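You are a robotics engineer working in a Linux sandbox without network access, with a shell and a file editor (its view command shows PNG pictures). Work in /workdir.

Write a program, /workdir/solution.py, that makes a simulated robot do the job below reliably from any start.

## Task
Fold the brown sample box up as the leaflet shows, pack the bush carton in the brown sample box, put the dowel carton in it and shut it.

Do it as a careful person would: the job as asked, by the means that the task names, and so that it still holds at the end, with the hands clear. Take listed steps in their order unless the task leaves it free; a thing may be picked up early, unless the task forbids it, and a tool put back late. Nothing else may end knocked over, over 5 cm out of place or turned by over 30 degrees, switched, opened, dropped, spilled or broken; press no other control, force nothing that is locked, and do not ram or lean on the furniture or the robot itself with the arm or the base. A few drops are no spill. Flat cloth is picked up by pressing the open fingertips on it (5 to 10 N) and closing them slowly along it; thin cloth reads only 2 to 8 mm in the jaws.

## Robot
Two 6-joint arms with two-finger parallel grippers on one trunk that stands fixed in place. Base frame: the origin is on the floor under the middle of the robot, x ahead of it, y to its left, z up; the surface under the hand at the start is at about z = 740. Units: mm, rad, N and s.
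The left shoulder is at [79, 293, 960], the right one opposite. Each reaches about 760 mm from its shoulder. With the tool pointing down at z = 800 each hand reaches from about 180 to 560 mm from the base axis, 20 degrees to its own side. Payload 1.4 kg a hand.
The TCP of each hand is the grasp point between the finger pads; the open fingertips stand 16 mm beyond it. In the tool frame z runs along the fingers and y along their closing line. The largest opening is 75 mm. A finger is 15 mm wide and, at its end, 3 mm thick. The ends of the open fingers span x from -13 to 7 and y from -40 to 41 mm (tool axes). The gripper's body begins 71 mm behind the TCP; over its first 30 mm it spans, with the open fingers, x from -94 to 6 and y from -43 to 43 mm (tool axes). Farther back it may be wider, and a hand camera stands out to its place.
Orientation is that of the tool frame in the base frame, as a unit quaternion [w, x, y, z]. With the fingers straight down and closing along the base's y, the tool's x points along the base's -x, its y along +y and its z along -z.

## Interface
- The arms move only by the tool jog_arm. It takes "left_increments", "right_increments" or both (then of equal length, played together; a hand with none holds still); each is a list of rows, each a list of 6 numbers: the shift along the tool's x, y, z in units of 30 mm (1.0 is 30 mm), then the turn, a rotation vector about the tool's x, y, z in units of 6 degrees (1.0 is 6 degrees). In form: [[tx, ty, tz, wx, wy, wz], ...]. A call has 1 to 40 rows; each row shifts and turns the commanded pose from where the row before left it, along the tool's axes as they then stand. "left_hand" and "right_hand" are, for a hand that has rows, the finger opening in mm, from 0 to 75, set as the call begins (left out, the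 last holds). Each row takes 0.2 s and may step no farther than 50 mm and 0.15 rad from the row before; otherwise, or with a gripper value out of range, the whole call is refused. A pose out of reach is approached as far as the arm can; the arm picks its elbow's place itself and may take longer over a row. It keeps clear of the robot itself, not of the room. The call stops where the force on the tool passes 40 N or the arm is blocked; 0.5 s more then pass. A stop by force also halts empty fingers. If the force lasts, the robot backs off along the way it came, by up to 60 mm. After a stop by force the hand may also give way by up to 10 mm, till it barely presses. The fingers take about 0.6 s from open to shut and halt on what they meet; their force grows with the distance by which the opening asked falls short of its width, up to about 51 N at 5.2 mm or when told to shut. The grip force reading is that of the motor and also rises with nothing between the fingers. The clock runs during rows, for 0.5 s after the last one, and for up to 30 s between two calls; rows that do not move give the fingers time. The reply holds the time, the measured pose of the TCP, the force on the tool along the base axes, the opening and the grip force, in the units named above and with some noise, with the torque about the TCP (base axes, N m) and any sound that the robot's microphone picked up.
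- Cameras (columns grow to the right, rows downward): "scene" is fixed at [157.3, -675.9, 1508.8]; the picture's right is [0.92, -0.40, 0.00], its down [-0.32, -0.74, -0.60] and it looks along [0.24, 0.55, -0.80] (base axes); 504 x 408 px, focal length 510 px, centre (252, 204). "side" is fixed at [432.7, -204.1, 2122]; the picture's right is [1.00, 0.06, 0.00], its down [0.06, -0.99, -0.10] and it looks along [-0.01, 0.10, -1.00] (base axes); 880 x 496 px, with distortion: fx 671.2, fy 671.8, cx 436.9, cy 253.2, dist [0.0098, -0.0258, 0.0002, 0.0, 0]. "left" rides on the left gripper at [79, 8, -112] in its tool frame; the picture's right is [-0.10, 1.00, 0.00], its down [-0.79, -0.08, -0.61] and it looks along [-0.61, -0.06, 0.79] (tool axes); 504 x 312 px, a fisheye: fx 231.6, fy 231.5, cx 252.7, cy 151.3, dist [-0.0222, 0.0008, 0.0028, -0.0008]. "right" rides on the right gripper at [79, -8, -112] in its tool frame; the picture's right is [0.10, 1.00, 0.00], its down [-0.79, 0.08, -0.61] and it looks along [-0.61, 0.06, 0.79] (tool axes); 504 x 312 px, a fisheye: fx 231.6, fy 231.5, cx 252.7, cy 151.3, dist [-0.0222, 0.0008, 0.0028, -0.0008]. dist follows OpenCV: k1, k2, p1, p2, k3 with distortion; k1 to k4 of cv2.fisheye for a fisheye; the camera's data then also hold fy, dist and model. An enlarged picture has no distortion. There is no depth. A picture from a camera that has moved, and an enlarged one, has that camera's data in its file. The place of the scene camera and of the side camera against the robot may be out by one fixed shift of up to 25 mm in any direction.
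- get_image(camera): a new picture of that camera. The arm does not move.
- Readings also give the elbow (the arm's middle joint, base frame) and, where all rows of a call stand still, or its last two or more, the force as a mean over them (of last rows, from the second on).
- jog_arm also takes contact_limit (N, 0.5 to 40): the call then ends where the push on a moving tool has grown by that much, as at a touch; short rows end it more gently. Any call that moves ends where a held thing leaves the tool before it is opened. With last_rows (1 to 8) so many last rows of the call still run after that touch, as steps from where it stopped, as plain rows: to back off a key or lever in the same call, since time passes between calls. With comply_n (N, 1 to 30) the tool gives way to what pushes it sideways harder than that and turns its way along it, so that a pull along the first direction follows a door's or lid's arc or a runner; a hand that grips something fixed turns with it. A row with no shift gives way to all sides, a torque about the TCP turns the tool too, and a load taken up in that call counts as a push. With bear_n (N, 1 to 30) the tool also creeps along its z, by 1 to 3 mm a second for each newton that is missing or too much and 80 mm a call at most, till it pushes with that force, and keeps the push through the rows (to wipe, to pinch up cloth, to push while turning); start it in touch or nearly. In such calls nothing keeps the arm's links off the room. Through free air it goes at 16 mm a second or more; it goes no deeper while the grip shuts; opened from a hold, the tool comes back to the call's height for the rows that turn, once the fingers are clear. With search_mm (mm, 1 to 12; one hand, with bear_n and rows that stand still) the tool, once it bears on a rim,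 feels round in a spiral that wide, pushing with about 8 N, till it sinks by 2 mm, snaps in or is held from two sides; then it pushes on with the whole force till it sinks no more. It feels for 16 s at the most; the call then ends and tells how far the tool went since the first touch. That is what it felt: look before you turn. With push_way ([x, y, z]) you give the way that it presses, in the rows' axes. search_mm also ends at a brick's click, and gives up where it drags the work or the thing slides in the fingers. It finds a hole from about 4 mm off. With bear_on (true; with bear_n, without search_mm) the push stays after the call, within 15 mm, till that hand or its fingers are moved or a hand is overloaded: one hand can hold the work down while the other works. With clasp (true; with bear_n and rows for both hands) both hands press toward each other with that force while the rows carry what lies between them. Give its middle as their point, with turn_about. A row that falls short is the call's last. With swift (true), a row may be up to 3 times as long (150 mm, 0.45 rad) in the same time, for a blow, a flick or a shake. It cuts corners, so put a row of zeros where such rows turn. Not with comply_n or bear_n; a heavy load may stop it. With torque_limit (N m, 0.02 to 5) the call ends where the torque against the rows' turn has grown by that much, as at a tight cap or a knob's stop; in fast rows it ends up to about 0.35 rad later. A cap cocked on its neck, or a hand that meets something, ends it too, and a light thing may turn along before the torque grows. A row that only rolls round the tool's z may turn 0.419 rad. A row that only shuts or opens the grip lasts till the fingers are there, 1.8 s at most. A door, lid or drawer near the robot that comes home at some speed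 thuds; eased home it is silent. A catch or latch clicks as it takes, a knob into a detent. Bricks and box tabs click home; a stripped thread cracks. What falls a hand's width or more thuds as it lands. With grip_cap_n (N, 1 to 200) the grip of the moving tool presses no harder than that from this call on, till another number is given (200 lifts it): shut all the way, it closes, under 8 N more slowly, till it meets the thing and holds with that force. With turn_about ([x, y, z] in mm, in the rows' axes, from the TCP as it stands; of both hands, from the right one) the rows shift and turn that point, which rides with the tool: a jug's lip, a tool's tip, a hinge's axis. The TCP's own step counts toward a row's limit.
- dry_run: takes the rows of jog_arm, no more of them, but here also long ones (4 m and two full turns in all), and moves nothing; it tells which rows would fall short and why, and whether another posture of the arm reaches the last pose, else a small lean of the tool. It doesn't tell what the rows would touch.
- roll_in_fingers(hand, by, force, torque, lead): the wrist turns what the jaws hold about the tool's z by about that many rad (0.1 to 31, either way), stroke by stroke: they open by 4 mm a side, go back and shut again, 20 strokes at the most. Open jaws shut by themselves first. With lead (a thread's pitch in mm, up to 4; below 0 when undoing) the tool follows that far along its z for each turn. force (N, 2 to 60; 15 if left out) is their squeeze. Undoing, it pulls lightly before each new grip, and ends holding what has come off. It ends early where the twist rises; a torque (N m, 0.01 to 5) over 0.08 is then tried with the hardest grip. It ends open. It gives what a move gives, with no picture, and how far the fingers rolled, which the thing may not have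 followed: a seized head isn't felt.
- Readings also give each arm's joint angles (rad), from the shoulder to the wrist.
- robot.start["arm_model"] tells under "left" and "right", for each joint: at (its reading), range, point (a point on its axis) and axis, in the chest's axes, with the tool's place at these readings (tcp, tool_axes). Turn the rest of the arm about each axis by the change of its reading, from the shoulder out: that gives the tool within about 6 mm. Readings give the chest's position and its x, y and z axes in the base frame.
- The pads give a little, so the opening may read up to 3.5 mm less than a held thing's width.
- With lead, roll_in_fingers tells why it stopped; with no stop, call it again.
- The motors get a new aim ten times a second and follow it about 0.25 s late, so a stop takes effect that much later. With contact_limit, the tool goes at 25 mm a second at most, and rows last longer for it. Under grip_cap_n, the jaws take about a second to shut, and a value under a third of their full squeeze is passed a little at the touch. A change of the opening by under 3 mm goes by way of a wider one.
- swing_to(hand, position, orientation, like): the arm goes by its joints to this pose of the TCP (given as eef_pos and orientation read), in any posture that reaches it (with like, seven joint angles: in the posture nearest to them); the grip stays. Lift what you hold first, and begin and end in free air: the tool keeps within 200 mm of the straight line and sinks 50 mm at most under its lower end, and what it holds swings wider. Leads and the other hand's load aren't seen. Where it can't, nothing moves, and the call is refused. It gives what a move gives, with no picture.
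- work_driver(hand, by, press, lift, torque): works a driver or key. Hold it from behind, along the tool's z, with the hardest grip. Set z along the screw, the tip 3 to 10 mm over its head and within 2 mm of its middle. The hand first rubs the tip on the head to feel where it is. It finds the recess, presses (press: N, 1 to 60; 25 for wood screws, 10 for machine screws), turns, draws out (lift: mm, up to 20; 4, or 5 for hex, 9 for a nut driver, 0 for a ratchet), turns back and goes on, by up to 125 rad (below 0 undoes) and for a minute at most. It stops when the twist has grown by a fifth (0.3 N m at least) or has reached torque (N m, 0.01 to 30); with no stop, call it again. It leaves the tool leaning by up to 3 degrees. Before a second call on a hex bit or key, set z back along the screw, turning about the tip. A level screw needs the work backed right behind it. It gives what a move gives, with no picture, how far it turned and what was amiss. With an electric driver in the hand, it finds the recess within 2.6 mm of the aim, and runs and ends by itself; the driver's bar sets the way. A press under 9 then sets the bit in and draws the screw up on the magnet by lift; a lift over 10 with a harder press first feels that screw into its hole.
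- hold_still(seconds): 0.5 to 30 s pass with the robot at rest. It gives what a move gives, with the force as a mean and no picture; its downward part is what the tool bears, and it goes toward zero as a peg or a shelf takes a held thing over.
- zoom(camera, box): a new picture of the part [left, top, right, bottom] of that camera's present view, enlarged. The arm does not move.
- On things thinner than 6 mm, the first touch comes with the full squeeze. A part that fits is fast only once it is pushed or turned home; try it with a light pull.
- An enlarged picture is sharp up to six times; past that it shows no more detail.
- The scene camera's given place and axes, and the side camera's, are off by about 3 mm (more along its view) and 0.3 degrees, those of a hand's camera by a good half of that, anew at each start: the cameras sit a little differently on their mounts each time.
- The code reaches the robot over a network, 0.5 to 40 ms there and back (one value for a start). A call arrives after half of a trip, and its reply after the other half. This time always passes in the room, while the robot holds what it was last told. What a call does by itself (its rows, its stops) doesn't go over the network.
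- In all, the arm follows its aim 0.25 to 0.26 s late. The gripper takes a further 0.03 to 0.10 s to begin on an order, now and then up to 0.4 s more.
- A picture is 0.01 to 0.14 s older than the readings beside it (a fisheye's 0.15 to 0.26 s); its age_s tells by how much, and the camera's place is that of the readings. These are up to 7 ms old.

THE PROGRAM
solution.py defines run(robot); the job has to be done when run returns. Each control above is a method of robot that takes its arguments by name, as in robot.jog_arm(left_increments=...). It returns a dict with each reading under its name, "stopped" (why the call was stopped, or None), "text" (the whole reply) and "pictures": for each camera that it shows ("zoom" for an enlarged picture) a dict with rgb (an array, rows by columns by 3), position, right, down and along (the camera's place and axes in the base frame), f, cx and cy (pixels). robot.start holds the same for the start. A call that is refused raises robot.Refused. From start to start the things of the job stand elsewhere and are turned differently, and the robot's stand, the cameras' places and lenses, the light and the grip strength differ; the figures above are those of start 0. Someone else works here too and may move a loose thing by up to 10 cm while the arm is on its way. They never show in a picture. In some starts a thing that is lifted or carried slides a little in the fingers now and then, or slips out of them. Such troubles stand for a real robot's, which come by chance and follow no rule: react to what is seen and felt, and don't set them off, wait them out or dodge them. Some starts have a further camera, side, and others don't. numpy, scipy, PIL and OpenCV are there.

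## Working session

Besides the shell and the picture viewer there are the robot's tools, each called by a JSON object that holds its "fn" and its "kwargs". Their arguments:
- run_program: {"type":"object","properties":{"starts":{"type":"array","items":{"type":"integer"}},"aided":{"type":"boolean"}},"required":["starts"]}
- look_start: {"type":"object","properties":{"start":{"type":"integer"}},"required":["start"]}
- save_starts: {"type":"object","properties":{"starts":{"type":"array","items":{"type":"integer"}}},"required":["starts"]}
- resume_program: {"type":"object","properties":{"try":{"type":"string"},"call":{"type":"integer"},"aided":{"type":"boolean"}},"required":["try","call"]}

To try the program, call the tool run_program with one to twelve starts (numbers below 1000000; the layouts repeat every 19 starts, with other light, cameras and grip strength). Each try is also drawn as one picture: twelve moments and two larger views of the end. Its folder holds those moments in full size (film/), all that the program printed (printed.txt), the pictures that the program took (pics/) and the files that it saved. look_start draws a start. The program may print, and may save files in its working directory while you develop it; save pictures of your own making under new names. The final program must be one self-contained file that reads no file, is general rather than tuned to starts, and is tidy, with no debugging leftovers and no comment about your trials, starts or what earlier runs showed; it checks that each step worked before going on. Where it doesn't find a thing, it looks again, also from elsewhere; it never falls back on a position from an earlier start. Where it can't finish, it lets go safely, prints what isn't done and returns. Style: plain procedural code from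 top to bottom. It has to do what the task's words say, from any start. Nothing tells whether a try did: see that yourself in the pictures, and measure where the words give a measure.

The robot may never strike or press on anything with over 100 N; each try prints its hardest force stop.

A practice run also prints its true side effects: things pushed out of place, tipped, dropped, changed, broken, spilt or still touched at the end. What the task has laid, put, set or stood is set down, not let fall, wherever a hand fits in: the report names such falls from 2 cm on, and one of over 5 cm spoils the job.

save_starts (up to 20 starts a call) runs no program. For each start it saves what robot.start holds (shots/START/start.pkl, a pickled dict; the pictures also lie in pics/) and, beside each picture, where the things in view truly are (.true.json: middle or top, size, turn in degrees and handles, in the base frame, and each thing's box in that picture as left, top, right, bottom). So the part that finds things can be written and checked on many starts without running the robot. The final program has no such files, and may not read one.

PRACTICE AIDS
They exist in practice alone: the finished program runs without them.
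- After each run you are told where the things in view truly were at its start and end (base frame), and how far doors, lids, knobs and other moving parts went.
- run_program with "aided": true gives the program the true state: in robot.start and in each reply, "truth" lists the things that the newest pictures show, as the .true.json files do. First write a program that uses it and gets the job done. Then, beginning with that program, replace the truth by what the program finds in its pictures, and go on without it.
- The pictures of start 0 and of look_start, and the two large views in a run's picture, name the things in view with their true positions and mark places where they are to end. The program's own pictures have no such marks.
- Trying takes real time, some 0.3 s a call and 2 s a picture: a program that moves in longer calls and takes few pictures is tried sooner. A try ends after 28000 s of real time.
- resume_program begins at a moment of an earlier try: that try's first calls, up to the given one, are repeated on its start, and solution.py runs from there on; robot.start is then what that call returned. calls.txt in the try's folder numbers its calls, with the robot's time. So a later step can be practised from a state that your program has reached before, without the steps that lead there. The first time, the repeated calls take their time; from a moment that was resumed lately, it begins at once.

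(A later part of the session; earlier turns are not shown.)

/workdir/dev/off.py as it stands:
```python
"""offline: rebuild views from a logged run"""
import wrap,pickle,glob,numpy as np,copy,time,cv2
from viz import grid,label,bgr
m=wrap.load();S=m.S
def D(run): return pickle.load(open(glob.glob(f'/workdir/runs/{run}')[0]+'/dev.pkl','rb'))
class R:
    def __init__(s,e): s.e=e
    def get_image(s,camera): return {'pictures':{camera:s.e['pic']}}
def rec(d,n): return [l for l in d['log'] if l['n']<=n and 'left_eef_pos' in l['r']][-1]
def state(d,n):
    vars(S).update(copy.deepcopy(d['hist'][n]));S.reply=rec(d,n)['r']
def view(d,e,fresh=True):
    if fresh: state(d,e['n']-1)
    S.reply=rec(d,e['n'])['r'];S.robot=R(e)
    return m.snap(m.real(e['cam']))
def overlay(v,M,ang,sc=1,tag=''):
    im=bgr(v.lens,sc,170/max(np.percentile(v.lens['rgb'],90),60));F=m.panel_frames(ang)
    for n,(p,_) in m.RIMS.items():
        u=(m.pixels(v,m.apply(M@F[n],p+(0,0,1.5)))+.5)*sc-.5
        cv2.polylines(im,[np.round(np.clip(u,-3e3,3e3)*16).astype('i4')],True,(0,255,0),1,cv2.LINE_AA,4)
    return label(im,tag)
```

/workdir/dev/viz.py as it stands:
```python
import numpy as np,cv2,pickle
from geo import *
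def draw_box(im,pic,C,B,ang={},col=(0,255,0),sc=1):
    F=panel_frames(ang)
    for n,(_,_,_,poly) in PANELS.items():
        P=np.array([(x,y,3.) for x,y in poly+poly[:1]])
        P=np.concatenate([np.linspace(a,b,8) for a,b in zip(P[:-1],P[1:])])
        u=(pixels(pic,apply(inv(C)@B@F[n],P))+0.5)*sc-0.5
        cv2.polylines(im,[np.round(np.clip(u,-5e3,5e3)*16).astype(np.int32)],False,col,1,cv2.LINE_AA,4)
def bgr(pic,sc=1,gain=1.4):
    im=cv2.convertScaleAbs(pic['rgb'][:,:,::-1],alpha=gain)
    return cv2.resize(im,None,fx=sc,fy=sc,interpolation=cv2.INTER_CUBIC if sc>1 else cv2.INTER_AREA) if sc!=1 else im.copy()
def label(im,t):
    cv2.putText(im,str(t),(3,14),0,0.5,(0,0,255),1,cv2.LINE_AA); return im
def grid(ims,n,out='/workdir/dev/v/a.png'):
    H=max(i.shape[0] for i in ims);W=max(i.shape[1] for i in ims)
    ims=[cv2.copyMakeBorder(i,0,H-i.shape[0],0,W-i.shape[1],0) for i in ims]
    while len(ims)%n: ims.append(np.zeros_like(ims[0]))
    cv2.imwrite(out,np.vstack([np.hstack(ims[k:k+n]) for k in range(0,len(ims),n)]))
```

```bash
cd /workdir; cat dev/parts/c_setup.py
```

```text
# ---------------------------------------------------------------- getting ready

# Views of the whole table, the left hand's mirrored for the right: x, y, z, turn, pitch, roll.
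SURVEY = ((290, 200, 990, 0, 0, 0), (290, 200, 990, 0, -30, 0), (350, 170, 900, 45, -10, 20))
SURVEY_MORE = ((330, 330, 990, 0, -15, -10), (300, 150, 980, -30, 15, 0), (380, 200, 960, 25, -20, 0))
# Views of the blank at its first station, for both hands alike: x, z, turn, pitch, roll.
CLOSE_VIEWS = ((300, 880, 0, -5, 0), (310, 830, 50, -15, 0), (350, 815, 45, 10, -22), (370, 810, 0, -35, 0),
               (350, 815, -50, 10, 22), (310, 830, -45, -15, -10))
# Places of the box (x, y, yaw) that keep the work within reach and clear of the robot and the leaflet.
FAR_SIDE_STATION = (335, -35, 180)
NEAR_SIDE_STATION = (392, -25, 175)
FRONT_STATION = (362, -25, 177)
NEAR_WING_STATION = (392, -25, 178)
LID_STATION = (375, -20, 177)
PARKING_Y = 250


def rest(*hands):
    """Out of the other hand's way."""
    travel({hand: pose(facing(180), (280, 330 if hand == 'left' else -380, 930)) for hand in hands})


def retreat():
    """Let go of whatever is held and draw both hands back from the work."""
    for hand in HANDS:
        restart(hand)
        T = S.goal[hand][0]
        back = T @ pose(p=(0, 0, -50))
        try:
            if T[2, 3] < TABLE + 150:
                fingers(hand, max(reading(hand, 'width'), 60), FULL_GRIP)
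                move({hand: [back, raised(back, 60)]}, slack=100)
        except RuntimeError as trouble:
            print(f'could not draw back: {trouble}')
            restart(hand)


def attempt(action, *arguments):
    """Do something; if the robot stops or cannot reach, draw back and return False."""
    try:
        outcome = action(*arguments)
        return outcome is None or bool(outcome)
    except RuntimeError as trouble:
        print(f'{action.__name__}: {trouble}')
        retreat()
        return False


def survey(x, y, z, turn, pitch, roll):
    travel({hand: pose(facing(180 - s * turn, pitch, s * roll), (x, s * y, z)) for hand, s in zip(HANDS, (1, -1))},
           {hand: 75 for hand in HANDS}, still=1)
    return [snap(hand) for hand in HANDS]


def sightings(views, place):
    found = [(view, *sighting(view, search(view, place, {}, 70, (0, -6, 6)))) for view in views]
    return [(view, camera, weights) for view, camera, weights, count in found
            if count > 70 and agreement(view, inv(camera), {}) > 0.8]


def find_blank():
    """Find the flat blank, choose the hands' parts, and calibrate the arms on it for a first time."""
    for view_pose in SURVEY + SURVEY_MORE:
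        found = []
        for view in survey(*view_pose):
            for yaw in (0, 180):
                place = search(view, np.array([400, 0, yaw]), {}, 450, range(-90, 90, 5))
                found.append((sighting(view, place)[2], *place))
        count, x, y, yaw = max(found)
        if count > 150:
            break
    else:
        return False
    if np.cos(np.radians(yaw)) > 0:
        load_arms(-1)
        y, yaw = -y, 180 - yaw
    place = np.array([x, y, yaw % 360])
    views = [view for view_pose in SURVEY for view in survey(*view_pose)]
    S.sets = [(place, sightings(views, place))]
    S.place = calibrate(S.sets)
    S.cartons = {name: seen_from_afar(views, name) for name in CARTONS}
    return True


def seen_from_afar(views, name):
    for misfit in (0.015, 0.05):
        for view in views:
            place = find_carton(view, name, np.array([450, 100 * S.side]), 420, misfit)
            if place is not None:
                return place
    return None


def seek_carton(name):
    """Look for a carton all over the table."""
    for view_pose in SURVEY + SURVEY_MORE:
        S.cartons[name] = seen_from_afar(survey(*view_pose), name)
        if S.cartons[name] is not None:
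            return
    raise RuntimeError(f'the {name} carton is not to be seen')


def over_carton(place, way, height):
    azimuth, pitch = way
    return on_table(*place) @ at(facing(azimuth, pitch), (0, 0, height))


def way_to_carry(hand, places, pitches):
    """How to hold a carton so that the hand reaches all of these places, and the margin."""
    return choose(hand, lambda *way: [over_carton(place, way, z) for place in places for z in (3, 75)],
                  [(azimuth, pitch) for pitch in pitches for azimuth in (0, 180)], 3, alone=True)


def way_to_press(hand, points, force):
    """The lean and twist with which the fingertips can press on all of these points, and the margin."""
    return choose(hand, lambda *way: [w for p in points for w in (push(leaning(hand, p, *way), (0, 0, -force)),
                                                                 raised(leaning(hand, p, *way), 60))],
                  [(lean, twist) for lean in (15, 0, 30, -15, 40, 50, 60) for twist in (0, 75, -75)], alone=True)


def see_carton(hand, name, hover):
    """Look at the carton from this pose; if it is not there, look all over. True if it lay where expected."""
    expected = S.cartons[name]
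    for T in (hover, hover @ pose(spin(y=12), (-20, 0, -50))):
        travel({hand: T}, {hand: 75}, still=1)
        place = find_carton(snap(hand), name, expected, 170, 0.015)
        if place is not None:
            break
    else:
        seek_carton(name)
        return False
    place[2] += 180 * round((expected[2] - place[2]) / 180)
    S.cartons[name] = place
    return np.linalg.norm((place - expected)[:2]) < 25 and abs((place - expected)[2]) < 20


def slide(goals, ways, force, steps):
    """Press closed fingertips on things and slide them; goals(t) gives each hand's point for t from 0 to 1."""
    def tips(t):
        return {hand: leaning(hand, point, *ways[hand]) for hand, point in goals(t).items()}
    down = np.array([0, 0, -force])
    travel({hand: raised(T, 55) for hand, T in tips(0).items()}, {hand: 0 for hand in ways})
    move({hand: [raised(T, 6), push(T, down)] for hand, T in tips(0).items()}, step=12)
    landing = {hand: apply(where(hand), TIP) - point for hand, point in goals(0).items()}
    for times in (np.arange(1, steps + 1) / steps, (1, 1), (1, 1)):
        left = {hand: (point + landing[hand] - apply(where(hand), TIP)) * (1, 1, 0) for hand, point in goals(1).items()}
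        if max(map(np.linalg.norm, left.values())) < 4:
            break
        move({hand: [push(tips(t)[hand], down + 0.4 * force * d / max(np.linalg.norm(d), 6)) for t in times]
              for hand, d in left.items()}, step=50)
    move({hand: [push(T, down / 3), raised(T, 15), raised(T, 70)] for hand, T in tips(1).items()})


def draw_nearer(hand, name):
    """Slide a carton toward the hand's shoulder with the fingertips."""
    shoulder = S.arm[hand].points[0][:2]

    def goals(t):
        p = S.cartons[name][:2]
        return {hand: np.r_[p + t * (shoulder - p) * max(0.05, 1 - 420 / np.linalg.norm(shoulder - p)), TABLE + 16]}
    way, spare = way_to_press(hand, [goals(t)[hand] for t in (0, 1)], 5)
    if spare < -5:
        raise RuntimeError(f'the {name} carton is out of reach')
    if see_carton(hand, name, raised(leaning(hand, goals(0)[hand], *way), 60)):
        slide(goals, {hand: way}, 5, int(np.linalg.norm(goals(1)[hand] - goals(0)[hand]) / 14) + 2)
        S.cartons[name] = np.r_[goals(1)[hand][:2], S.cartons[name][2]]


def holding(hand, name):
    return abs(reading(hand, 'width') - CARTONS[name][1] + 1) < 4


def pick(hand, name, way):
    """Take the carton up from where it lies. False if it had moved or is not in the fingers."""
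    if not see_carton(hand, name, over_carton(S.cartons[name], way, 75)):
        return False
    place, width = S.cartons[name], CARTONS[name][1]
    move({hand: [over_carton(place, way, 30), push(over_carton(place, way, 2), (0, 0, -2))]}, step=18)
    floor = min(apply(where(hand), TIP)[2] - TABLE, 6)
    move({hand: over_carton(place, way, floor + 3)}, {hand: width - 9}, step=2, still=3)
    if holding(hand, name):
        move({hand: over_carton(place, way, 30)}, step=12)
    if holding(hand, name):
        return True
    move({hand: over_carton(place, way, 75)}, {hand: 75})
    return False


def set_down(hand, name, place, way, floor=0):
    """Lower the held carton until it bears on what is under it, and let go."""
    low = over_carton(place, way, floor + 4)
    move({hand: [raised(low, 10), push(low, (0, 0, -2))]}, step=12)
    move({hand: raised(low, 1)}, {hand: CARTONS[name][1] + 18}, still=1)
    move({hand: raised(low, 85)})
    S.cartons[name] = np.array(place, float)


def parked(place):
    """Clear of the blank at all of its stations, and in the left hand's easy reach."""
    half = 43 * abs(np.sin(np.radians(place[2]))) + 24 * abs(np.cos(np.radians(place[2])))
    return place[1] - half > max(PARKING_Y, blank_top()) - 32 and place[0] > 280 and span('left', (*place[:2], 0)) < 450


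def blank_top():
    """A carton at this y or beyond is clear of the blank as it now lies."""
    corners = np.concatenate([outline for *_, outline in PANELS.values()])
    return apply(on_table(*S.place), np.c_[corners, np.zeros(len(corners))])[:, 1].max() + 55


def move_carton(name):
    """One step toward the parking place. A carton on the right is first put where the left hand gets at it."""
    place, other = S.cartons[name], S.cartons['dowel' if name == 'bush' else 'bush']
    hand = 'left' if place[1] > -60 else 'right'
    slots = [(x, max(PARKING_Y, blank_top()), 0) for x in range(310, 490, 10)] if hand == 'left' else [(285, -15, 90)]
    slot = max(slots, key=lambda slot: min(np.linalg.norm(slot[:2] - other[:2]), 110))
    options = [(way_to_carry(hand, (place, goal), (0, -12, 12)), goal) for goal in (slot, np.add(slot, (0, 0, 180)))]
    (way, spare), slot = max(options, key=lambda option: (min(option[0][1], 3), -abs(option[0][0][1])))
    if spare < 0:
        draw_nearer(hand, name)
    elif pick(hand, name, way):
        travel({hand: over_carton(slot, way, 45)})
        if holding(hand, name):
            set_down(hand, name, slot, way)
        else:
            seek_carton(name)
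    if hand == 'right':
        rest(hand)


def park_cartons():
    """Bring both cartons out of the blank's way, to where the left hand can pack them later."""
    for _ in range(14):
        for name in CARTONS:
            if S.cartons[name] is None and not attempt(seek_carton, name):
                return False
        waiting = [name for name, place in S.cartons.items() if not parked(place)]
        if not waiting:
            return True
        attempt(move_carton, min(waiting, key=lambda name: S.cartons[name][0]))
    return False


def drag(station):
    """Slide the blank toward a station with both hands, aiming beyond it since the fingertips creep on the card.
    Where one hand cannot get at it, the other brings it nearer first."""
    beyond = np.clip(0.3 * (station - S.place), (-15, -25, -4), (15, 25, 4))
    start, goal = on_table(*S.place), on_table(*station + beyond)

    def best(hand, spots, end):
        options = [(*way_to_press(hand, [apply(box, spot) for box in (start, end)], 8), spot) for spot in spots]
        return max(options, key=lambda option: (min(option[1], 3), -max(abs(option[0][0]), 30)))
    plans = {'left': best('left', [(0, -115, 2), (0, -165, 2), (-55, -115, 2)], goal),
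             'right': best('right', [(0, 230, 2), (0, 180, 2), (-55, 180, 2)], goal)}
    for hand, (way, spare, _) in plans.items():
        if spare < 0 or way[0] > 40:
            goal = on_table(station[0] + 20, station[1] - (80 if hand == 'left' else -10), S.place[2])
            plans = {OTHER[hand]: best(OTHER[hand], [(0, 50, 2), (0, 0, 2), (0, 100, 2)], goal)}
            rest(hand)
            break

    def goals(t):
        box = on_table(*S.place + t * (place_of(goal) - S.place))
        return {hand: apply(box, spot) for hand, (_, _, spot) in plans.items()}
    longest = max(np.linalg.norm(goals(1)[hand] - goals(0)[hand]) for hand in plans)
    slide(goals, {hand: plan[0] for hand, plan in plans.items()}, 8, int(longest / 13) + 2)
    S.place = place_of(goal)


def overlook(*unsure):
    """Find the box from high above, with one hand or the other."""
    for hand, y, pitch in (('right', -70, -5), ('left', 120, -5), ('right', -200, -20), ('left', 30, -20)):
        rest(OTHER[hand])
        p = (np.clip(S.place[0] - 50, 270, 380), y, 950)
        travel({hand: pose(facing(homeward(hand, p), pitch), p)}, {hand: 75}, still=1)
        if look(hand, *unsure):
            return
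    raise RuntimeError('the box is not to be seen')


def crease_frame(name):
    """On a crease, with x across it toward the panel's edge and z up."""
    parent, point, (ax, ay), _ = PANELS[name]
    frame = pose(spin(z=np.degrees(np.arctan2(ax, -ay))), (*point, 0))
    return on_table(*S.place) @ panel_frames(S.angles)[parent] @ frame


def inner_tip(way, opening):
    lean, _, camera = way
    return np.array([5 if lean > 0 else -8 if lean < 0 else 0, -camera * opening / 2, 16])


def astride(crease, way, roll, opening, x, z, press=0, share=1):
    """Fingers closing across a crease and rolled inward, the inner tip at (x, z); share is its part of the press.
    A way is the tool's lean toward its camera, its place along the crease, and the side its camera is on."""
    lean, along, camera = way
    tip = inner_tip(way, opening)
    T = crease @ at(spin(y=-roll) @ facing(90 * camera, -lean), (x, along, z), tip)
    return push(T, (0, 0, -press), tip * (1, share, 1))


def carry(station):
    """Pinch a standing side and slide the box to a station."""
    shift = on_table(*station) @ inv(on_table(*S.place))

    def pinch(name, way, z, moved=np.eye(4)):
        tilt = 90 - S.angles[name]
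        return astride(moved @ crease_frame(name), way, -tilt, 0, 28 * np.tan(np.radians(tilt)), z)
    options = [(name, (lean, along, camera)) for lean in (0, 15, -15, 30, -30) for name in ('near side', 'far side')
               if S.angles[name] > 65 for along, camera in ((-25, 1), (-25, -1), (25, 1), (25, -1))]
    plans = {hand: choose(hand, lambda *option: [pinch(*option, z, moved) for moved in (np.eye(4), shift) for z in (30, 90)],
                          options, alone=True) for hand in ('right', 'left')}
    hand = max(plans, key=lambda hand: min(plans[hand][1], 5))
    option = plans[hand][0]
    rest(OTHER[hand])
    travel({hand: pinch(*option, 90)[0]}, {hand: 45})
    move({hand: pinch(*option, 30)}, step=18)
    fingers(hand, 0, 20)
    move({hand: pinch(*option, 30, shift)}, step=10, turn=2.5, still=1)
    fingers(hand, 45, FULL_GRIP)
    move({hand: pinch(*option, 90, shift)})
    S.place = np.array(station, float)


def near_station(station, shift, turn):
    return np.linalg.norm((S.place - station)[:2]) < shift and abs(S.place[2] - station[2]) < turn


def bring_to(station, shift=12, turn=3):
    for _ in range(5):
        if near_station(station, shift, turn):
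            return True
        attempt(carry if S.angles['far side'] > 65 else drag, station)
        attempt(overlook)
    return near_station(station, shift, turn)


def lay_out_blank():
    """Slide the blank in front of the robot, and calibrate the arms on it from close by."""
    if not (attempt(overlook) and bring_to(FAR_SIDE_STATION, 18, 5)):
        return False
    views = []
    for x, z, turn, pitch, roll in CLOSE_VIEWS:
        places = {'left': (x, 100, z), 'right': (x, -215, z)}
        travel({hand: pose(facing(homeward(hand, p) + turn, pitch, roll), p) for hand, p in places.items()},
               {hand: 75 for hand in HANDS}, still=1)
        views += [snap(hand) for hand in HANDS]
    found = sightings(views, S.place)
    if min(sum(view.hand == hand for view, *_ in found) for hand in HANDS) < 3:
        return False
    S.place = calibrate(S.sets + [(S.place, found)])
    return True
```

```bash
cd /workdir; cat dev/parts/d_fold.py; cat dev/tr.py
```

```text
# ---------------------------------------------------------------- folding
# A crease that is held at an angle springs back to about 0.63 * (angle - 10), so each panel is folded too far.

# Panels that are raised from the table. name: (hand, width, places along the crease to work at)
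CREASES = {'far side': ('right', 55.3, (-30, -10)), 'near side': ('right', 55.3, (40, 55)),
           'inner': ('left', 53.7, (0, 20, -20)), 'far wing': ('right', 47.2, (-220,)),
           'near wing': ('right', 47.2, (220,)), 'flap': ('right', 46.7, (30, -30))}


def springs_back_to(angle):
    return 0.63 * (angle - 10)


def needed_for(rest_angle):
    return rest_angle / 0.63 + 10


def fingertips(hand, crease, way):
    """(x, z) of the inner and of the outer fingertip in the crease's frame."""
    width = reading(hand, 'width')
    return apply(inv(crease) @ where(hand), [inner_tip(way, width), inner_tip(way, -width)])[:, ::2]


def way_across(name, stances):
    """The tool's lean, its place along the crease and the camera's side, such that these stances are reached."""
    hand, _, places = CREASES[name]
    crease = crease_frame(name)
    return choose(hand, lambda *way: [astride(crease, way, *stance) for stance in stances],
                  [(lean, along, camera) for lean in (0, 15, 25, -15) for along in places for camera in (1, -1)])


def lift(name):
    """Squeeze the panel between its edge and a fingertip anchored at the crease, and roll it up about that tip."""
    hand, width, _ = CREASES[name]
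    way, _ = way_across(name, [(42, 50, 0, 0, 7), (0, 63, 0, 75), (0, 63, 0, 0, 14), (25, 50, 0, 0, 11)])
    crease, angle = crease_frame(name), S.angles[name]
    extent = width * np.cos(np.radians(angle))
    level = -np.degrees(3 / (extent - 3))

    def stance(*numbers):
        return astride(crease, way, *numbers)
    travel({hand: stance(0, extent + 8, -3, 75)[0]}, {hand: extent + 8})
    move({hand: [stance(level, extent + 8, -3, 8), stance(level, extent + 8, -3, 2, 13, 0.2)]}, step=15)
    z = fingertips(hand, crease, way)[0, 1] + 0.5
    for opening in extent - 2 - 3.2 * np.arange(4):
        fingers(hand, opening)
        x = fingertips(hand, crease, way)[0, 0]
        if reading(hand, 'gripper_force') > 3 and x > 0.5:
            break
    x = np.clip(x, 0, 7)
    move({hand: stance(4, reading(hand, 'width'), x, z + 1, 16)}, turn=3.5)
    for roll, press, squeeze in ((11, 16, 99), (22, 14, 11), (32, 12, 8), (42, 10, 6)):
        if reading(hand, 'gripper_force') < squeeze:
            opening, x = opening - 3.2, x + 1
        move({hand: stance(roll, opening + 2, x, z + 2, press)}, {hand: opening}, turn=3.5)
    wait(3)
    move({hand: stance(42, 70, 0, 2.5, 4)}, {hand: 70}, still=1)
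    move({hand: [stance(42, 70, 0, 8), stance(30, 70, -8, 20), stance(0, 70, -12, 80)]})
    S.angles[name] = max(angle, springs_back_to(angle + 46))


def bend(name, most):
    """Pinch the half-raised panel upright, and roll it on over the crease as far as the arm can."""
    hand, width, _ = CREASES[name]
    crease, extent = crease_frame(name), width * np.cos(np.radians(S.angles[name]))

    def pinch(roll, depth, press=0):
        return roll, 0, -depth * np.sin(np.radians(roll)), 1.5 + depth * np.cos(np.radians(roll)), press
    for roll in most - np.arange(0, 20, 5):
        way, spare = way_across(name, [pinch(roll, 17, 6), (0, 0, extent / 2, 80), pinch(0, 15, 2), pinch(roll / 2, 16, 3)])
        if spare > -8:
            break

    def stance(*numbers):
        return astride(crease, way, *numbers)
    travel({hand: stance(0, 0, extent / 2 + 1, 82)[0]}, {hand: extent + 22})
    move({hand: stance(0, 0, extent / 2 + 1, 16.5)}, step=15)
    move({hand: stance(*pinch(0, 15, 2))}, {hand: 0}, 15, step=5, still=4)
    move({hand: [stance(*pinch(roll / 2, 16, 3)), stance(*pinch(roll, 17, 6))]}, {hand: 0}, 25, turn=4.5)
    wait(7)
    S.angles[name] = max(S.angles[name], springs_back_to(85 + roll))
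    back = min(S.angles[name] - 87, -3)
    move({hand: stance(*pinch(max(back, -15), 16, 1))}, turn=6)
    fingers(hand, 45 - back, FULL_GRIP)
    move({hand: stance(0, 0, -back / 2, 85)})


def flatten(name, angle):
    """Anchor one fingertip well inside a standing panel, and close the other finger down on it."""
    hand, width, _ = CREASES[name]
    crease, x = crease_frame(name), -width - 8
    way, _ = way_across(name, [(8, 75, x, 80), (8, 75, x, 2, 12), (30, 60, x, 2, 12)])

    def stance(*numbers):
        return astride(crease, way, *numbers)
    travel({hand: stance(6, 75, x + 12, 80)[0]}, {hand: 75})
    move({hand: [stance(6, 75, x + 12, 30), stance(8, 75, x, 10), stance(8, 75, x, 2, 12)]}, step=15)
    move({hand: stance(30, 75, x, 2, 12)}, turn=4.5)
    for opening in (65, 55, 45, 37, 30, 25, 21, 17, 13):
        move({hand: stance(30, opening, x - 3, 2, 12)}, {hand: opening})
        inner, outer = fingertips(hand, crease, way)
        if np.degrees(np.arctan2(outer[1] - inner[1] + 3, outer[0])) > angle - 2:
            break
    wait(7)
    S.angles[name] = max(S.angles[name], springs_back_to(angle))
    move({hand: [stance(30, opening, x + 5, 3, 4), stance(15, 75, x + 5, 8)]}, {hand: 75}, step=8, still=1)
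    move({hand: [stance(6, 75, x + 14, 30), stance(0, 75, x + 16, 85)]})


def inspect(name):
    """Look at a panel from the side on which its edge stands out against the table."""
    hand = CREASES[name][0]
    stance = (0, 0, 45 if S.angles[name] < 55 else -35, 90)
    way, _ = way_across(name, [stance, (0, 60, 0, 0, 14)])
    travel({hand: astride(crease_frame(name), way, *stance)[0]}, {hand: 75}, still=1)
    if not look(hand, name):
        overlook(name)


def raise_panel(name, station, least, roll):
    """Work on a panel until it rests at the least angle or more; roll is how far the hand may lie over."""
    rest(OTHER[CREASES[name][0]])
    aim = least + 4
    for _ in range(10):
        if not attempt(inspect, name):
            continue
        angle = S.angles[name]
        if angle >= least:
            return True
        if not near_station(station, 20, 5):
            bring_to(station)
            rest(OTHER[CREASES[name][0]])
        elif angle < 30:
            attempt(lift, name)
        elif angle < 66:
            attempt(bend, name, roll)
        else:
            attempt(flatten, name, needed_for(aim))
            aim += 3
    return False


def fold_sides():
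    return (raise_panel('far side', FAR_SIDE_STATION, 79, 55) and bring_to(NEAR_SIDE_STATION)
            and raise_panel('near side', NEAR_SIDE_STATION, 79, 45))


def hold_down(hand, T, force):
    """Press the blank on the table with the closed fingertips."""
    travel({hand: raised(T, 70)}, {hand: 0})
    move({hand: [raised(T, 8), push(T, (0, 0, -force))]}, step=20)


def lift_off(hand):
    T = S.goal[hand][0]
    move({hand: [raised(T, 4), raised(T, 70)]})


def fold_ear(hand, name, angle):
    """Fork the ear from above and twist it round its upright crease."""
    side = PANELS[name][0]
    outward, end = np.sign(PANELS[name][3].mean(0))
    box, start, standing = on_table(*S.place), S.angles[name], S.angles[side]

    def fork(way, ear, wall=85, up=0):
        camera, pitch = way
        x, z = np.array([0, end * camera, 0]), np.array([-outward, 0, 0])
        R = spin(x=end * max(0, 20 - ear)) @ spin(z=outward * end * pitch) @ np.array([x, np.cross(z, x), z]).T
        frame = box @ panel_frames({side: wall, name: ear})[name]
        return raised(frame @ at(R, (outward * 120.8, end * (116.8 + 1.5 * camera), 1.5)), up)
    way, _ = choose(hand, lambda *way: [fork(way, start, standing, 64)] + [fork(way, a) for a in np.linspace(start, angle, 6)],
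                    [(-1, 0), (1, 20), (-1, 15), (1, 30), (-1, -15), (1, 10), (-1, 30), (1, 40)])
    travel({hand: fork(way, start, standing, 64)}, {hand: 36})
    move({hand: fork(way, start, standing)}, step=20)
    fingers(hand, 4)
    move({hand: [fork(way, a) for a in np.linspace(start + 10, angle, 10)]})
    wait(7)
    S.angles[name] = springs_back_to(angle)
    move({hand: [fork(way, a) for a in np.linspace(angle - 10, S.angles[name], 5)]}, {hand: 12})
    fingers(hand, 20)
    move({hand: fork(way, S.angles[name], up=64)})


def look_along(hand, y, *unsure):
    """Look at the box from over its middle line, from the hand's own end."""
    T = on_table(*S.place) @ at(facing(90 if hand == 'right' else -90), (0, y, 105))
    travel({hand: T}, {hand: 75}, still=1)
    if not look(hand, *unsure):
        overlook(*unsure)


def fold_ear_pair(end, hand, spot, angle):
    """Fold both ears at one end, while the other hand holds the blank at a spot near its other end."""
    holder, names = OTHER[hand], [f'near {end} ear', f'far {end} ear']

    def fold(name):
        p = apply(on_table(*S.place), spot)
        way, _ = choose(holder, lambda *way: [push(leaning(holder, p, *way), (0, 0, -12)), raised(leaning(holder, p, *way), 70)],
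                        [(lean, twist) for lean in (32, 22) for twist in (0, 35, -35)], alone=True)
        hold_down(holder, leaning(holder, p, *way), 12)
        fold_ear(hand, name, angle)
        lift_off(holder)
    rest(holder)
    for _ in range(7):
        if not attempt(look_along, hand, -110 * np.sign(spot[1]), *names):
            continue
        waiting = [name for name in names if S.angles[name] < 65]
        if not waiting:
            return True
        if near_station(FRONT_STATION, 20, 5):
            attempt(fold, waiting[0])
        else:
            bring_to(FRONT_STATION)
    return False


def fold_ears():
    """The inner wall gets its first crease in between, while the front ears are still out of the way."""
    return (bring_to(FRONT_STATION) and fold_ear_pair('back', 'right', (0, -170, 2), 155)
            and raise_panel('inner', FRONT_STATION, 30, 0) and fold_ear_pair('front', 'left', (0, 220, 2), 140))


def roll_front():
    """Sweep the front wall up, fork it and the inner wall together over the ears, and rock the tabs home."""
    crease, way = crease_frame('front'), (-22, 48, 1)

    def stance(*numbers):
        return astride(crease, way, *numbers)

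    def bear(force, roll=0):
        return push(stance(roll, 10, -8.5, 15)[0], (0, 0, -force), (-90, 0, -71))
    travel({'left': stance(-35, 0, 140, 70)[0]}, {'left': 0})
    hold_down('right', on_table(*S.place) @ at(facing(90, -42), (0, 45, 2)), 14)
    move({'left': [stance(roll, 0, x, z) for roll, x, z in ((-35, 135, 6), (-35, 95, 6), (-35, 80, 35), (-25, 50, 70),
                                                            (-20, 15, 82), (-15, -14, 80))]}, step=12)
    move({'left': stance(-15, 60, -14, 80)}, {'left': 60}, step=10, still=1)
    move({'left': stance(-45, 60, -17, 80)}, turn=5)
    move({'left': stance(-48, 43, -26, 76)}, {'left': 43}, step=4)
    move({'left': [stance(-r, 43, 2 - 43 * np.cos(np.radians(r)), 42 + 43 * np.sin(np.radians(r))) for r in (36, 24, 12, 0)]},
         turn=4)
    move({'left': stance(0, 43, -40, 28, 4)}, step=8, still=1)
    for opening in (34, 30, 27, 27, 27):
        move({'left': stance(0, 10, -8.5, 13, 3)}, {'left': 0}, step=8, still=4)
        if not 12 < reading('left', 'width') < 32:
            break
        move({'left': stance(0, opening, 3 - opening, 12, 2)}, {'left': opening}, step=8, still=2)
    heard = ''
    for _ in range(3 if 6 < reading('left', 'width') < 12 else 0):
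        move({'left': bear(0)}, {'left': 7.5}, still=3)
        move({'left': bear(20)}, still=4)
        for roll in (4, -3, 6, -3, 0):
            move({'left': bear(20, roll)}, turn=3, still=2)
            heard += S.reply['text']
        move({'left': bear(0)}, {'left': 16}, still=2)
        heard += S.reply['text']
        if heard.count('click') >= 2:
            break
    move({'left': stance(0, 60, -45, 14)}, {'left': 60}, still=2)
    move({'left': stance(-15, 60, -45, 90)})
    lift_off('right')
    return heard.count('click') >= 2


def fold_front():
    for _ in range(4):
        if bring_to(FRONT_STATION, 20, 5) and attempt(roll_front):
            S.angles.update({'near side': 89, 'far side': 89, 'near front ear': 90, 'far front ear': 90,
                             'front': 90, 'top': 82, 'inner': 98})
        else:
            S.angles.update(front=51, top=20, inner=60)
        rest('right')
        if attempt(look_along, 'left', -110, 'front') and S.angles['front'] > 82:
            return True
    return False


def crease_lid():
    """The lid's wings and flap can only be creased while the lid lies on the table."""
    return (raise_panel('far wing', FRONT_STATION, 83, 60) and bring_to(NEAR_WING_STATION)
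            and raise_panel('near wing', NEAR_WING_STATION, 83, 46) and bring_to(LID_STATION)
            and raise_panel('flap', LID_STATION, 45, 10))
"""trace of a run: tr.py RUN first last  (true angles that changed, tips, width, grip)"""
import sys
from off import *
d=D(sys.argv[1]);a,b=int(sys.argv[2]),int(sys.argv[3]);last={};lp=None
def short(n): return ''.join(w[0] for w in n.split()[:-1])+n.split()[-1][:4]
for l in d['log']:
    if l['n'] not in d['hist'] : continue
    side=d['hist'][l['n']].get('side',1)
    p,ang,c,tilt=wrap.truth(l['r'].get('truth'),side)
    if a<=l['n']<=b and l['name']!='get_image':
        state(d,l['n']);out=[]
        for h in m.HANDS:
            if m.real(h)+'_increments' in l['args']:
                T=m.where(h);B=m.on_table(*(S.place));w=m.reading(h,'width')
                tp=m.apply(m.inv(B)@T,[(0,-w/2,16),(0,w/2,16)]).round().astype(int)
                out.append(f"{h[0]} {tp[0]}{tp[1] if w>3 else ''} w{w:.0f} G{m.reading(h,'gripper_force'):.0f} F{np.linalg.norm(m.reading(h,'force')):.0f}")
        ch=' '.join(f'{short(k)}:{v:.0f}' for k,v in ang.items() if abs(v-last.get(k,0))>=1.5)
        mv='' if p is None or (lp is not None and abs(p-lp).max()<1.5) else str(p.round().astype(int))
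        if mv: lp=p
        print(l['n'],[f for f in l['stack'] if f not in('move','play','wait','attempt')][-1],*out,ch,mv,f'tilt{tilt:.0f}'*(tilt>1.5),(l['r'].get('stopped') or '')[:60])
        last.update({k:v for k,v in ang.items() if abs(v-last.get(k,0))>=1.5})
    elif l['n']<a: last.update(ang)
```

```bash
cd /workdir; cat dev/off.py; cd dev; python tr.py 065_start7 377 461; echo; python tr.py 065_start9 320 358
```

```text
"""offline: rebuild views from a logged run"""
import wrap,pickle,glob,numpy as np,copy,time,cv2
from viz import grid,label,bgr
m=wrap.load();S=m.S
def D(run): return pickle.load(open(glob.glob(f'/workdir/runs/{run}')[0]+'/dev.pkl','rb'))
class R:
    def __init__(s,e): s.e=e
    def get_image(s,camera): return {'pictures':{camera:s.e['pic']}}
def rec(d,n): return [l for l in d['log'] if l['n']<=n and 'left_eef_pos' in l['r']][-1]
def state(d,n):
    vars(S).update(copy.deepcopy(d['hist'][n]));S.reply=rec(d,n)['r']
def view(d,e,fresh=True):
    if fresh: state(d,e['n']-1)
    S.reply=rec(d,e['n'])['r'];S.robot=R(e)
    return m.snap(m.real(e['cam']))
def overlay(v,M,ang,sc=1,tag=''):
    im=bgr(v.lens,sc,170/max(np.percentile(v.lens['rgb'],90),60));F=m.panel_frames(ang)
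    for n,(p,_) in m.RIMS.items():
        u=(m.pixels(v,m.apply(M@F[n],p+(0,0,1.5)))+.5)*sc-.5
        cv2.polylines(im,[np.round(np.clip(u,-3e3,3e3)*16).astype('i4')],True,(0,255,0),1,cv2.LINE_AA,4)
    return label(im,tag)
378 travel l [  55 -218   75] w0 G39 F5  [374 -11 176]  
379 travel r [ 4 48 70] w0 G36 F4    
380 hold_down r [ 2 47  6] w0 G36 F19    
381 roll_front l [ 59 -72  88] w0 G39 F3 ffear:83 fron:59 top:11 inne:70   
382 roll_front l [ 57 -65  88][  58 -123   72] w60 G0 F5 nside:80 fside:81 nfear:82 fron:62 inne:75   
383 roll_front l [ 57 -63  88][  58 -105   46] w60 G0 F6 fron:65 inne:70   
384 roll_front l [ 58 -58  84][ 59 -88  53] w43 G1 F7 nfear:87 ffear:87 fron:80 top:6 inne:59   
385 roll_front l [ 59 -38  62][ 59 -81  62] w43 G0 F8 nfear:92 ffear:92 fron:91 top:11 inne:82   
386 roll_front l [ 57 -38  56][ 58 -81  56] w43 G0 F11 inne:90   
387 roll_front l [ 59 -71  62] w0 G39 F20 nfear:90 ffear:90 top:8 inne:79   
388 roll_front l [ 62 -55  61][  62 -114   63] w59 G0 F18 nfear:109 ffear:111 fron:94 top:13   
389 roll_front l [ 60 -37  94][ 61 -95  79] w60 G0 F5 nfear:88 ffear:88 fron:84 top:4 inne:62   
390 lift_off r [ 0 44 69] w0 G36 F3    
391 travel r [ 67 370 171] w0 G36 F3 fron:82 inne:64   
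392 travel l [  39 -111  104][ -36 -112  103] w75 G0 F1 nfear:81 ffear:81 fron:49 top:1 inne:47 [377 -15 176]  
394 travel l [ 119 -292  173][ 124 -367  173] w75 G0 F5    
395 travel r [ 72 -24  95][116 -25  89] w45 G0 F7    
396 carry r [ 70 -29  37][114 -29  30] w45 G0 F3 fron:43   
397 fingers r [ 92 -26  31] w2 G21 F2 nside:81 fron:40 [383 -16 175]  
398 carry r [105  -7  29] w2 G21 F1  [370 -32 176]  
399 fingers r [85 -5 32][130  -4  25] w45 G0 F2    
400 carry r [ 69 -22  89][114 -22  82] w45 G0 F3    
401 travel l [  97 -313  174][ 100 -388  174] w75 G0 F2    
402 travel r [ 18  72 190][ 72  20 190] w75 G0 F7    
404 travel l [  55 -219   72] w0 G41 F3    
405 travel r [-2 43 75] w0 G40 F4    
406 hold_down r [ 3 48  5] w0 G41 F21    
407 roll_front l [ 55 -67  86] w0 G40 F5 nside:79 fside:79 nfear:87 ffear:87 fron:79 inne:55   
408 roll_front l [ 55 -62  85][  56 -120   70] w60 G0 F3 nfear:84 ffear:84 fron:69 top:5 inne:74   
409 roll_front l [ 54 -62  88][  54 -104   45] w60 G0 F5 fron:72 inne:67   
410 roll_front l [ 56 -57  83][ 56 -86  51] w43 G1 F2 nfear:87 ffear:87 fron:80 inne:63   
411 roll_front l [ 57 -38  61][ 57 -81  61] w43 G0 F6 nfear:92 ffear:92 fron:91 top:8 inne:87   
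412 roll_front l [ 55 -38  57][ 56 -81  56] w43 G0 F11 inne:91   
413 roll_front l [ 56 -70  62] w0 G28 F20 top:6 inne:80   
414 roll_front l [ 59 -53  62][  59 -112   64] w60 G0 F16 nfear:113 ffear:113 fron:94 top:12 inne:78   
415 roll_front l [ 61 -37  92][ 61 -95  78] w60 G0 F0 nfear:88 ffear:88 fron:85 top:4 inne:64   
416 lift_off r [ 1 45 70] w0 G41 F2    
417 travel r [ 67 352 172] w0 G41 F3    
418 travel l [  38 -110  104][ -37 -111  103] w75 G0 F2 nfear:81 ffear:81 fron:49 top:1 inne:47 [370 -39 177]  
420 travel l [  54 -218   75] w0 G41 F2    
421 travel r [-3 45 74] w0 G41 F3    
422 hold_down r [ 2 50  5] w0 G41 F21    
423 roll_front l [ 56 -67  86] w0 G41 F7 nfear:86 ffear:87 fron:78 inne:54   
424 roll_front l [ 57 -63  86][  57 -121   70] w60 G0 F5 nfear:85 ffear:85 fron:72 top:4 inne:69   
425 roll_front l [ 56 -62  86][  56 -104   44] w60 G0 F1 fron:74 inne:64   
426 roll_front l [ 56 -55  82][ 56 -84  50] w43 G1 F2 nside:78 nfear:86 ffear:87 fron:78 inne:66   
427 roll_front l [ 57 -35  64][ 57 -78  62] w43 G0 F7 nfear:91 ffear:91 fron:91 top:7 inne:85   
428 roll_front l [ 56 -35  58][ 56 -77  57] w43 G0 F11 inne:90   
429 roll_front l [ 57 -70  62] w0 G30 F19 nside:79 nfear:89 ffear:89 fron:87 inne:82   
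430 roll_front l [ 60 -52  62][  60 -112   64] w59 G0 F17 nfear:109 ffear:109 fron:94 top:12 inne:79   
431 roll_front l [ 58 -35  92][ 58 -93  77] w60 G0 F8 nfear:88 ffear:88 fron:85 top:3 inne:63   
432 lift_off r [ 1 46 70] w0 G40 F2    
433 travel r [ 76 347 172] w0 G41 F1    
434 travel l [  38 -111  104][ -37 -111  103] w75 G0 F2 nfear:81 ffear:81 fron:53 top:2 inne:49 [367 -56 180]  
436 travel l [  85 -348  174][  84 -422  174] w75 G0 F3    
437 travel r [ 74 -23  93][118 -23  86] w45 G0 F6    
438 carry r [ 71 -30  38][115 -30  30] w45 G0 F2 fron:46   
439 fingers r [ 93 -26  32] w2 G18 F1  [371 -57 179]  
440 carry r [ 96 -59  33] w2 G18 F8  [368 -31 176]  
441 fingers r [ 74 -57  37][119 -60  29] w45 G0 F1    
442 carry r [ 72 -23  90][117 -23  83] w45 G0 F4    
443 travel l [  97 -313  173][ 101 -388  173] w75 G0 F1    
444 travel r [ 19  73 192][ 73  21 191] w75 G0 F1    
446 travel l [  55 -219   73] w0 G39 F6    
447 travel r [-3 44 76] w0 G39 F5    
448 hold_down r [ 3 47  5] w0 G39 F19    
449 roll_front l [ 56 -67  85] w0 G38 F3 nfear:87 ffear:87 fron:78 inne:54   
450 roll_front l [ 56 -62  86][  56 -121   70] w60 G0 F3 fron:74 top:4 inne:67   
451 roll_front l [ 56 -61  86][  56 -104   43] w60 G0 F6 inne:64   
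452 roll_front l [ 56 -56  82][ 57 -86  50] w44 G1 F7 fron:79 inne:66   
453 roll_front l [ 57 -37  62][ 57 -80  61] w43 G0 F7 nfear:91 ffear:91 fron:91 top:8 inne:87   
454 roll_front l [ 56 -36  57][ 56 -79  57] w43 G0 F11 inne:91   
455 roll_front l [ 57 -70  62] w0 G41 F19 nfear:89 ffear:89 fron:88 inne:81   
456 roll_front l [ 60 -51  62][  60 -111   64] w60 G0 F16 nfear:112 ffear:113 fron:94 top:12 inne:78   
457 roll_front l [ 60 -36  93][ 60 -94  78] w60 G0 F4 nfear:88 ffear:88 fron:84 top:3 inne:63   
458 lift_off r [ 1 46 70] w0 G39 F3    
459 travel r [ 67 353 172] w0 G39 F1 fron:83 [368 -34 177]  
460 travel l [  37 -111  104][ -38 -111  103] w75 G0 F1 nfear:81 ffear:81 fron:49 top:1 inne:48 [368 -39 177]  

320 fold_ear l [-45 -71  95][-48 -90  94] w20 G0 F2  [371 -22 177]  
321 lift_off r [  4 221  67] w0 G40 F3    
322 travel l [  36 -111  102][ -39 -112  102] w75 G0 F1    
324 travel l [  56 -216   76] w0 G40 F1    
325 travel r [ 2 48 70] w0 G41 F5    
326 hold_down r [ 1 47  5] w0 G41 F20    
327 roll_front l [ 58 -71  87] w0 G41 F6 nside:82 fside:82 nfear:84 ffear:84 fron:64 top:10 inne:66   
328 roll_front l [ 57 -61  88][  58 -119   72] w60 G0 F4 fron:68 inne:69   
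329 roll_front l [ 57 -60  89][  57 -102   46] w60 G1 F6 fron:71 inne:64   
330 roll_front l [ 57 -56  84][ 58 -85  52] w43 G1 F6 nfear:88 ffear:88 fron:84 top:6 inne:54   
331 roll_front l [ 58 -39  59][ 58 -82  58] w43 G0 F7 nfear:92 ffear:92 fron:91 top:12 inne:88   
332 roll_front l [ 57 -41  51][ 57 -84  51] w43 G0 F9 inne:98   
333 roll_front l [ 57 -55  51][ 57 -77  50] w22 G52 F14 nfear:90 ffear:90 top:6 inne:112   
334 roll_front l [ 59 -43  43][ 60 -77  42] w34 G0 F10 top:11   
335 roll_front l [ 60 -56  43][ 60 -77  42] w22 G53 F11 nside:84 fside:84 top:20 inne:117   
336 roll_front l [ 59 -47  33][ 59 -78  32] w31 G4 F7 top:18 inne:121   
337 roll_front l [ 59 -65  32][ 59 -77  32] w12 G35 F8 nside:87 fside:87 top:45 inne:125   
338 roll_front l [ 60 -67  33][ 60 -77  33] w10 G19 F5 top:52 inne:123   
339 roll_front l [ 63 -69  28][ 64 -78  28] w9 G15 F21 top:60 inne:120   
340 roll_front l [ 63 -69  27][ 63 -77  27] w9 G13 F22    
341 roll_front l [ 65 -69  25][ 65 -78  25] w10 G18 F21    
342 roll_front l [ 63 -68  24][ 64 -78  25] w10 G20 F21 top:68 inne:112   
343 roll_front l [ 65 -69  24][ 65 -79  24] w9 G17 F21    
344 roll_front l [ 63 -68  24][ 63 -77  24] w9 G16 F20 top:70 inne:110   
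345 roll_front l [ 58 -65  21][ 58 -81  21] w16 G0 F2 nside:89 fside:89 top:79 inne:100   
346 roll_front l [ 57 -31  19][ 57 -91  19] w60 G0 F3    
347 roll_front l [ 57 -30  91][ 57 -89  75] w60 G0 F8    
348 lift_off r [ 3 43 69] w0 G41 F2    
349 travel r [ 64 361 173] w0 G41 F3    
350 travel l [  40 -109  103][ -35 -109  102] w75 G0 F2    
352 travel l [ 107 -307  174][ 111 -382  174] w75 G0 F1    
353 travel r [-93 222  92][-168  222   92] w75 G0 F3    
355 travel r [-85 222  72][-140  221   72] w55 G0 F4    
356 lift r [-83 222   3][-137  222   -1] w55 G0 F14    
357 fingers r [-92 223   1][-137  223   -1] w45 G0 F13    
358 fingers r [-93 223   1][-135  223   -1] w43 G5 F13    
```

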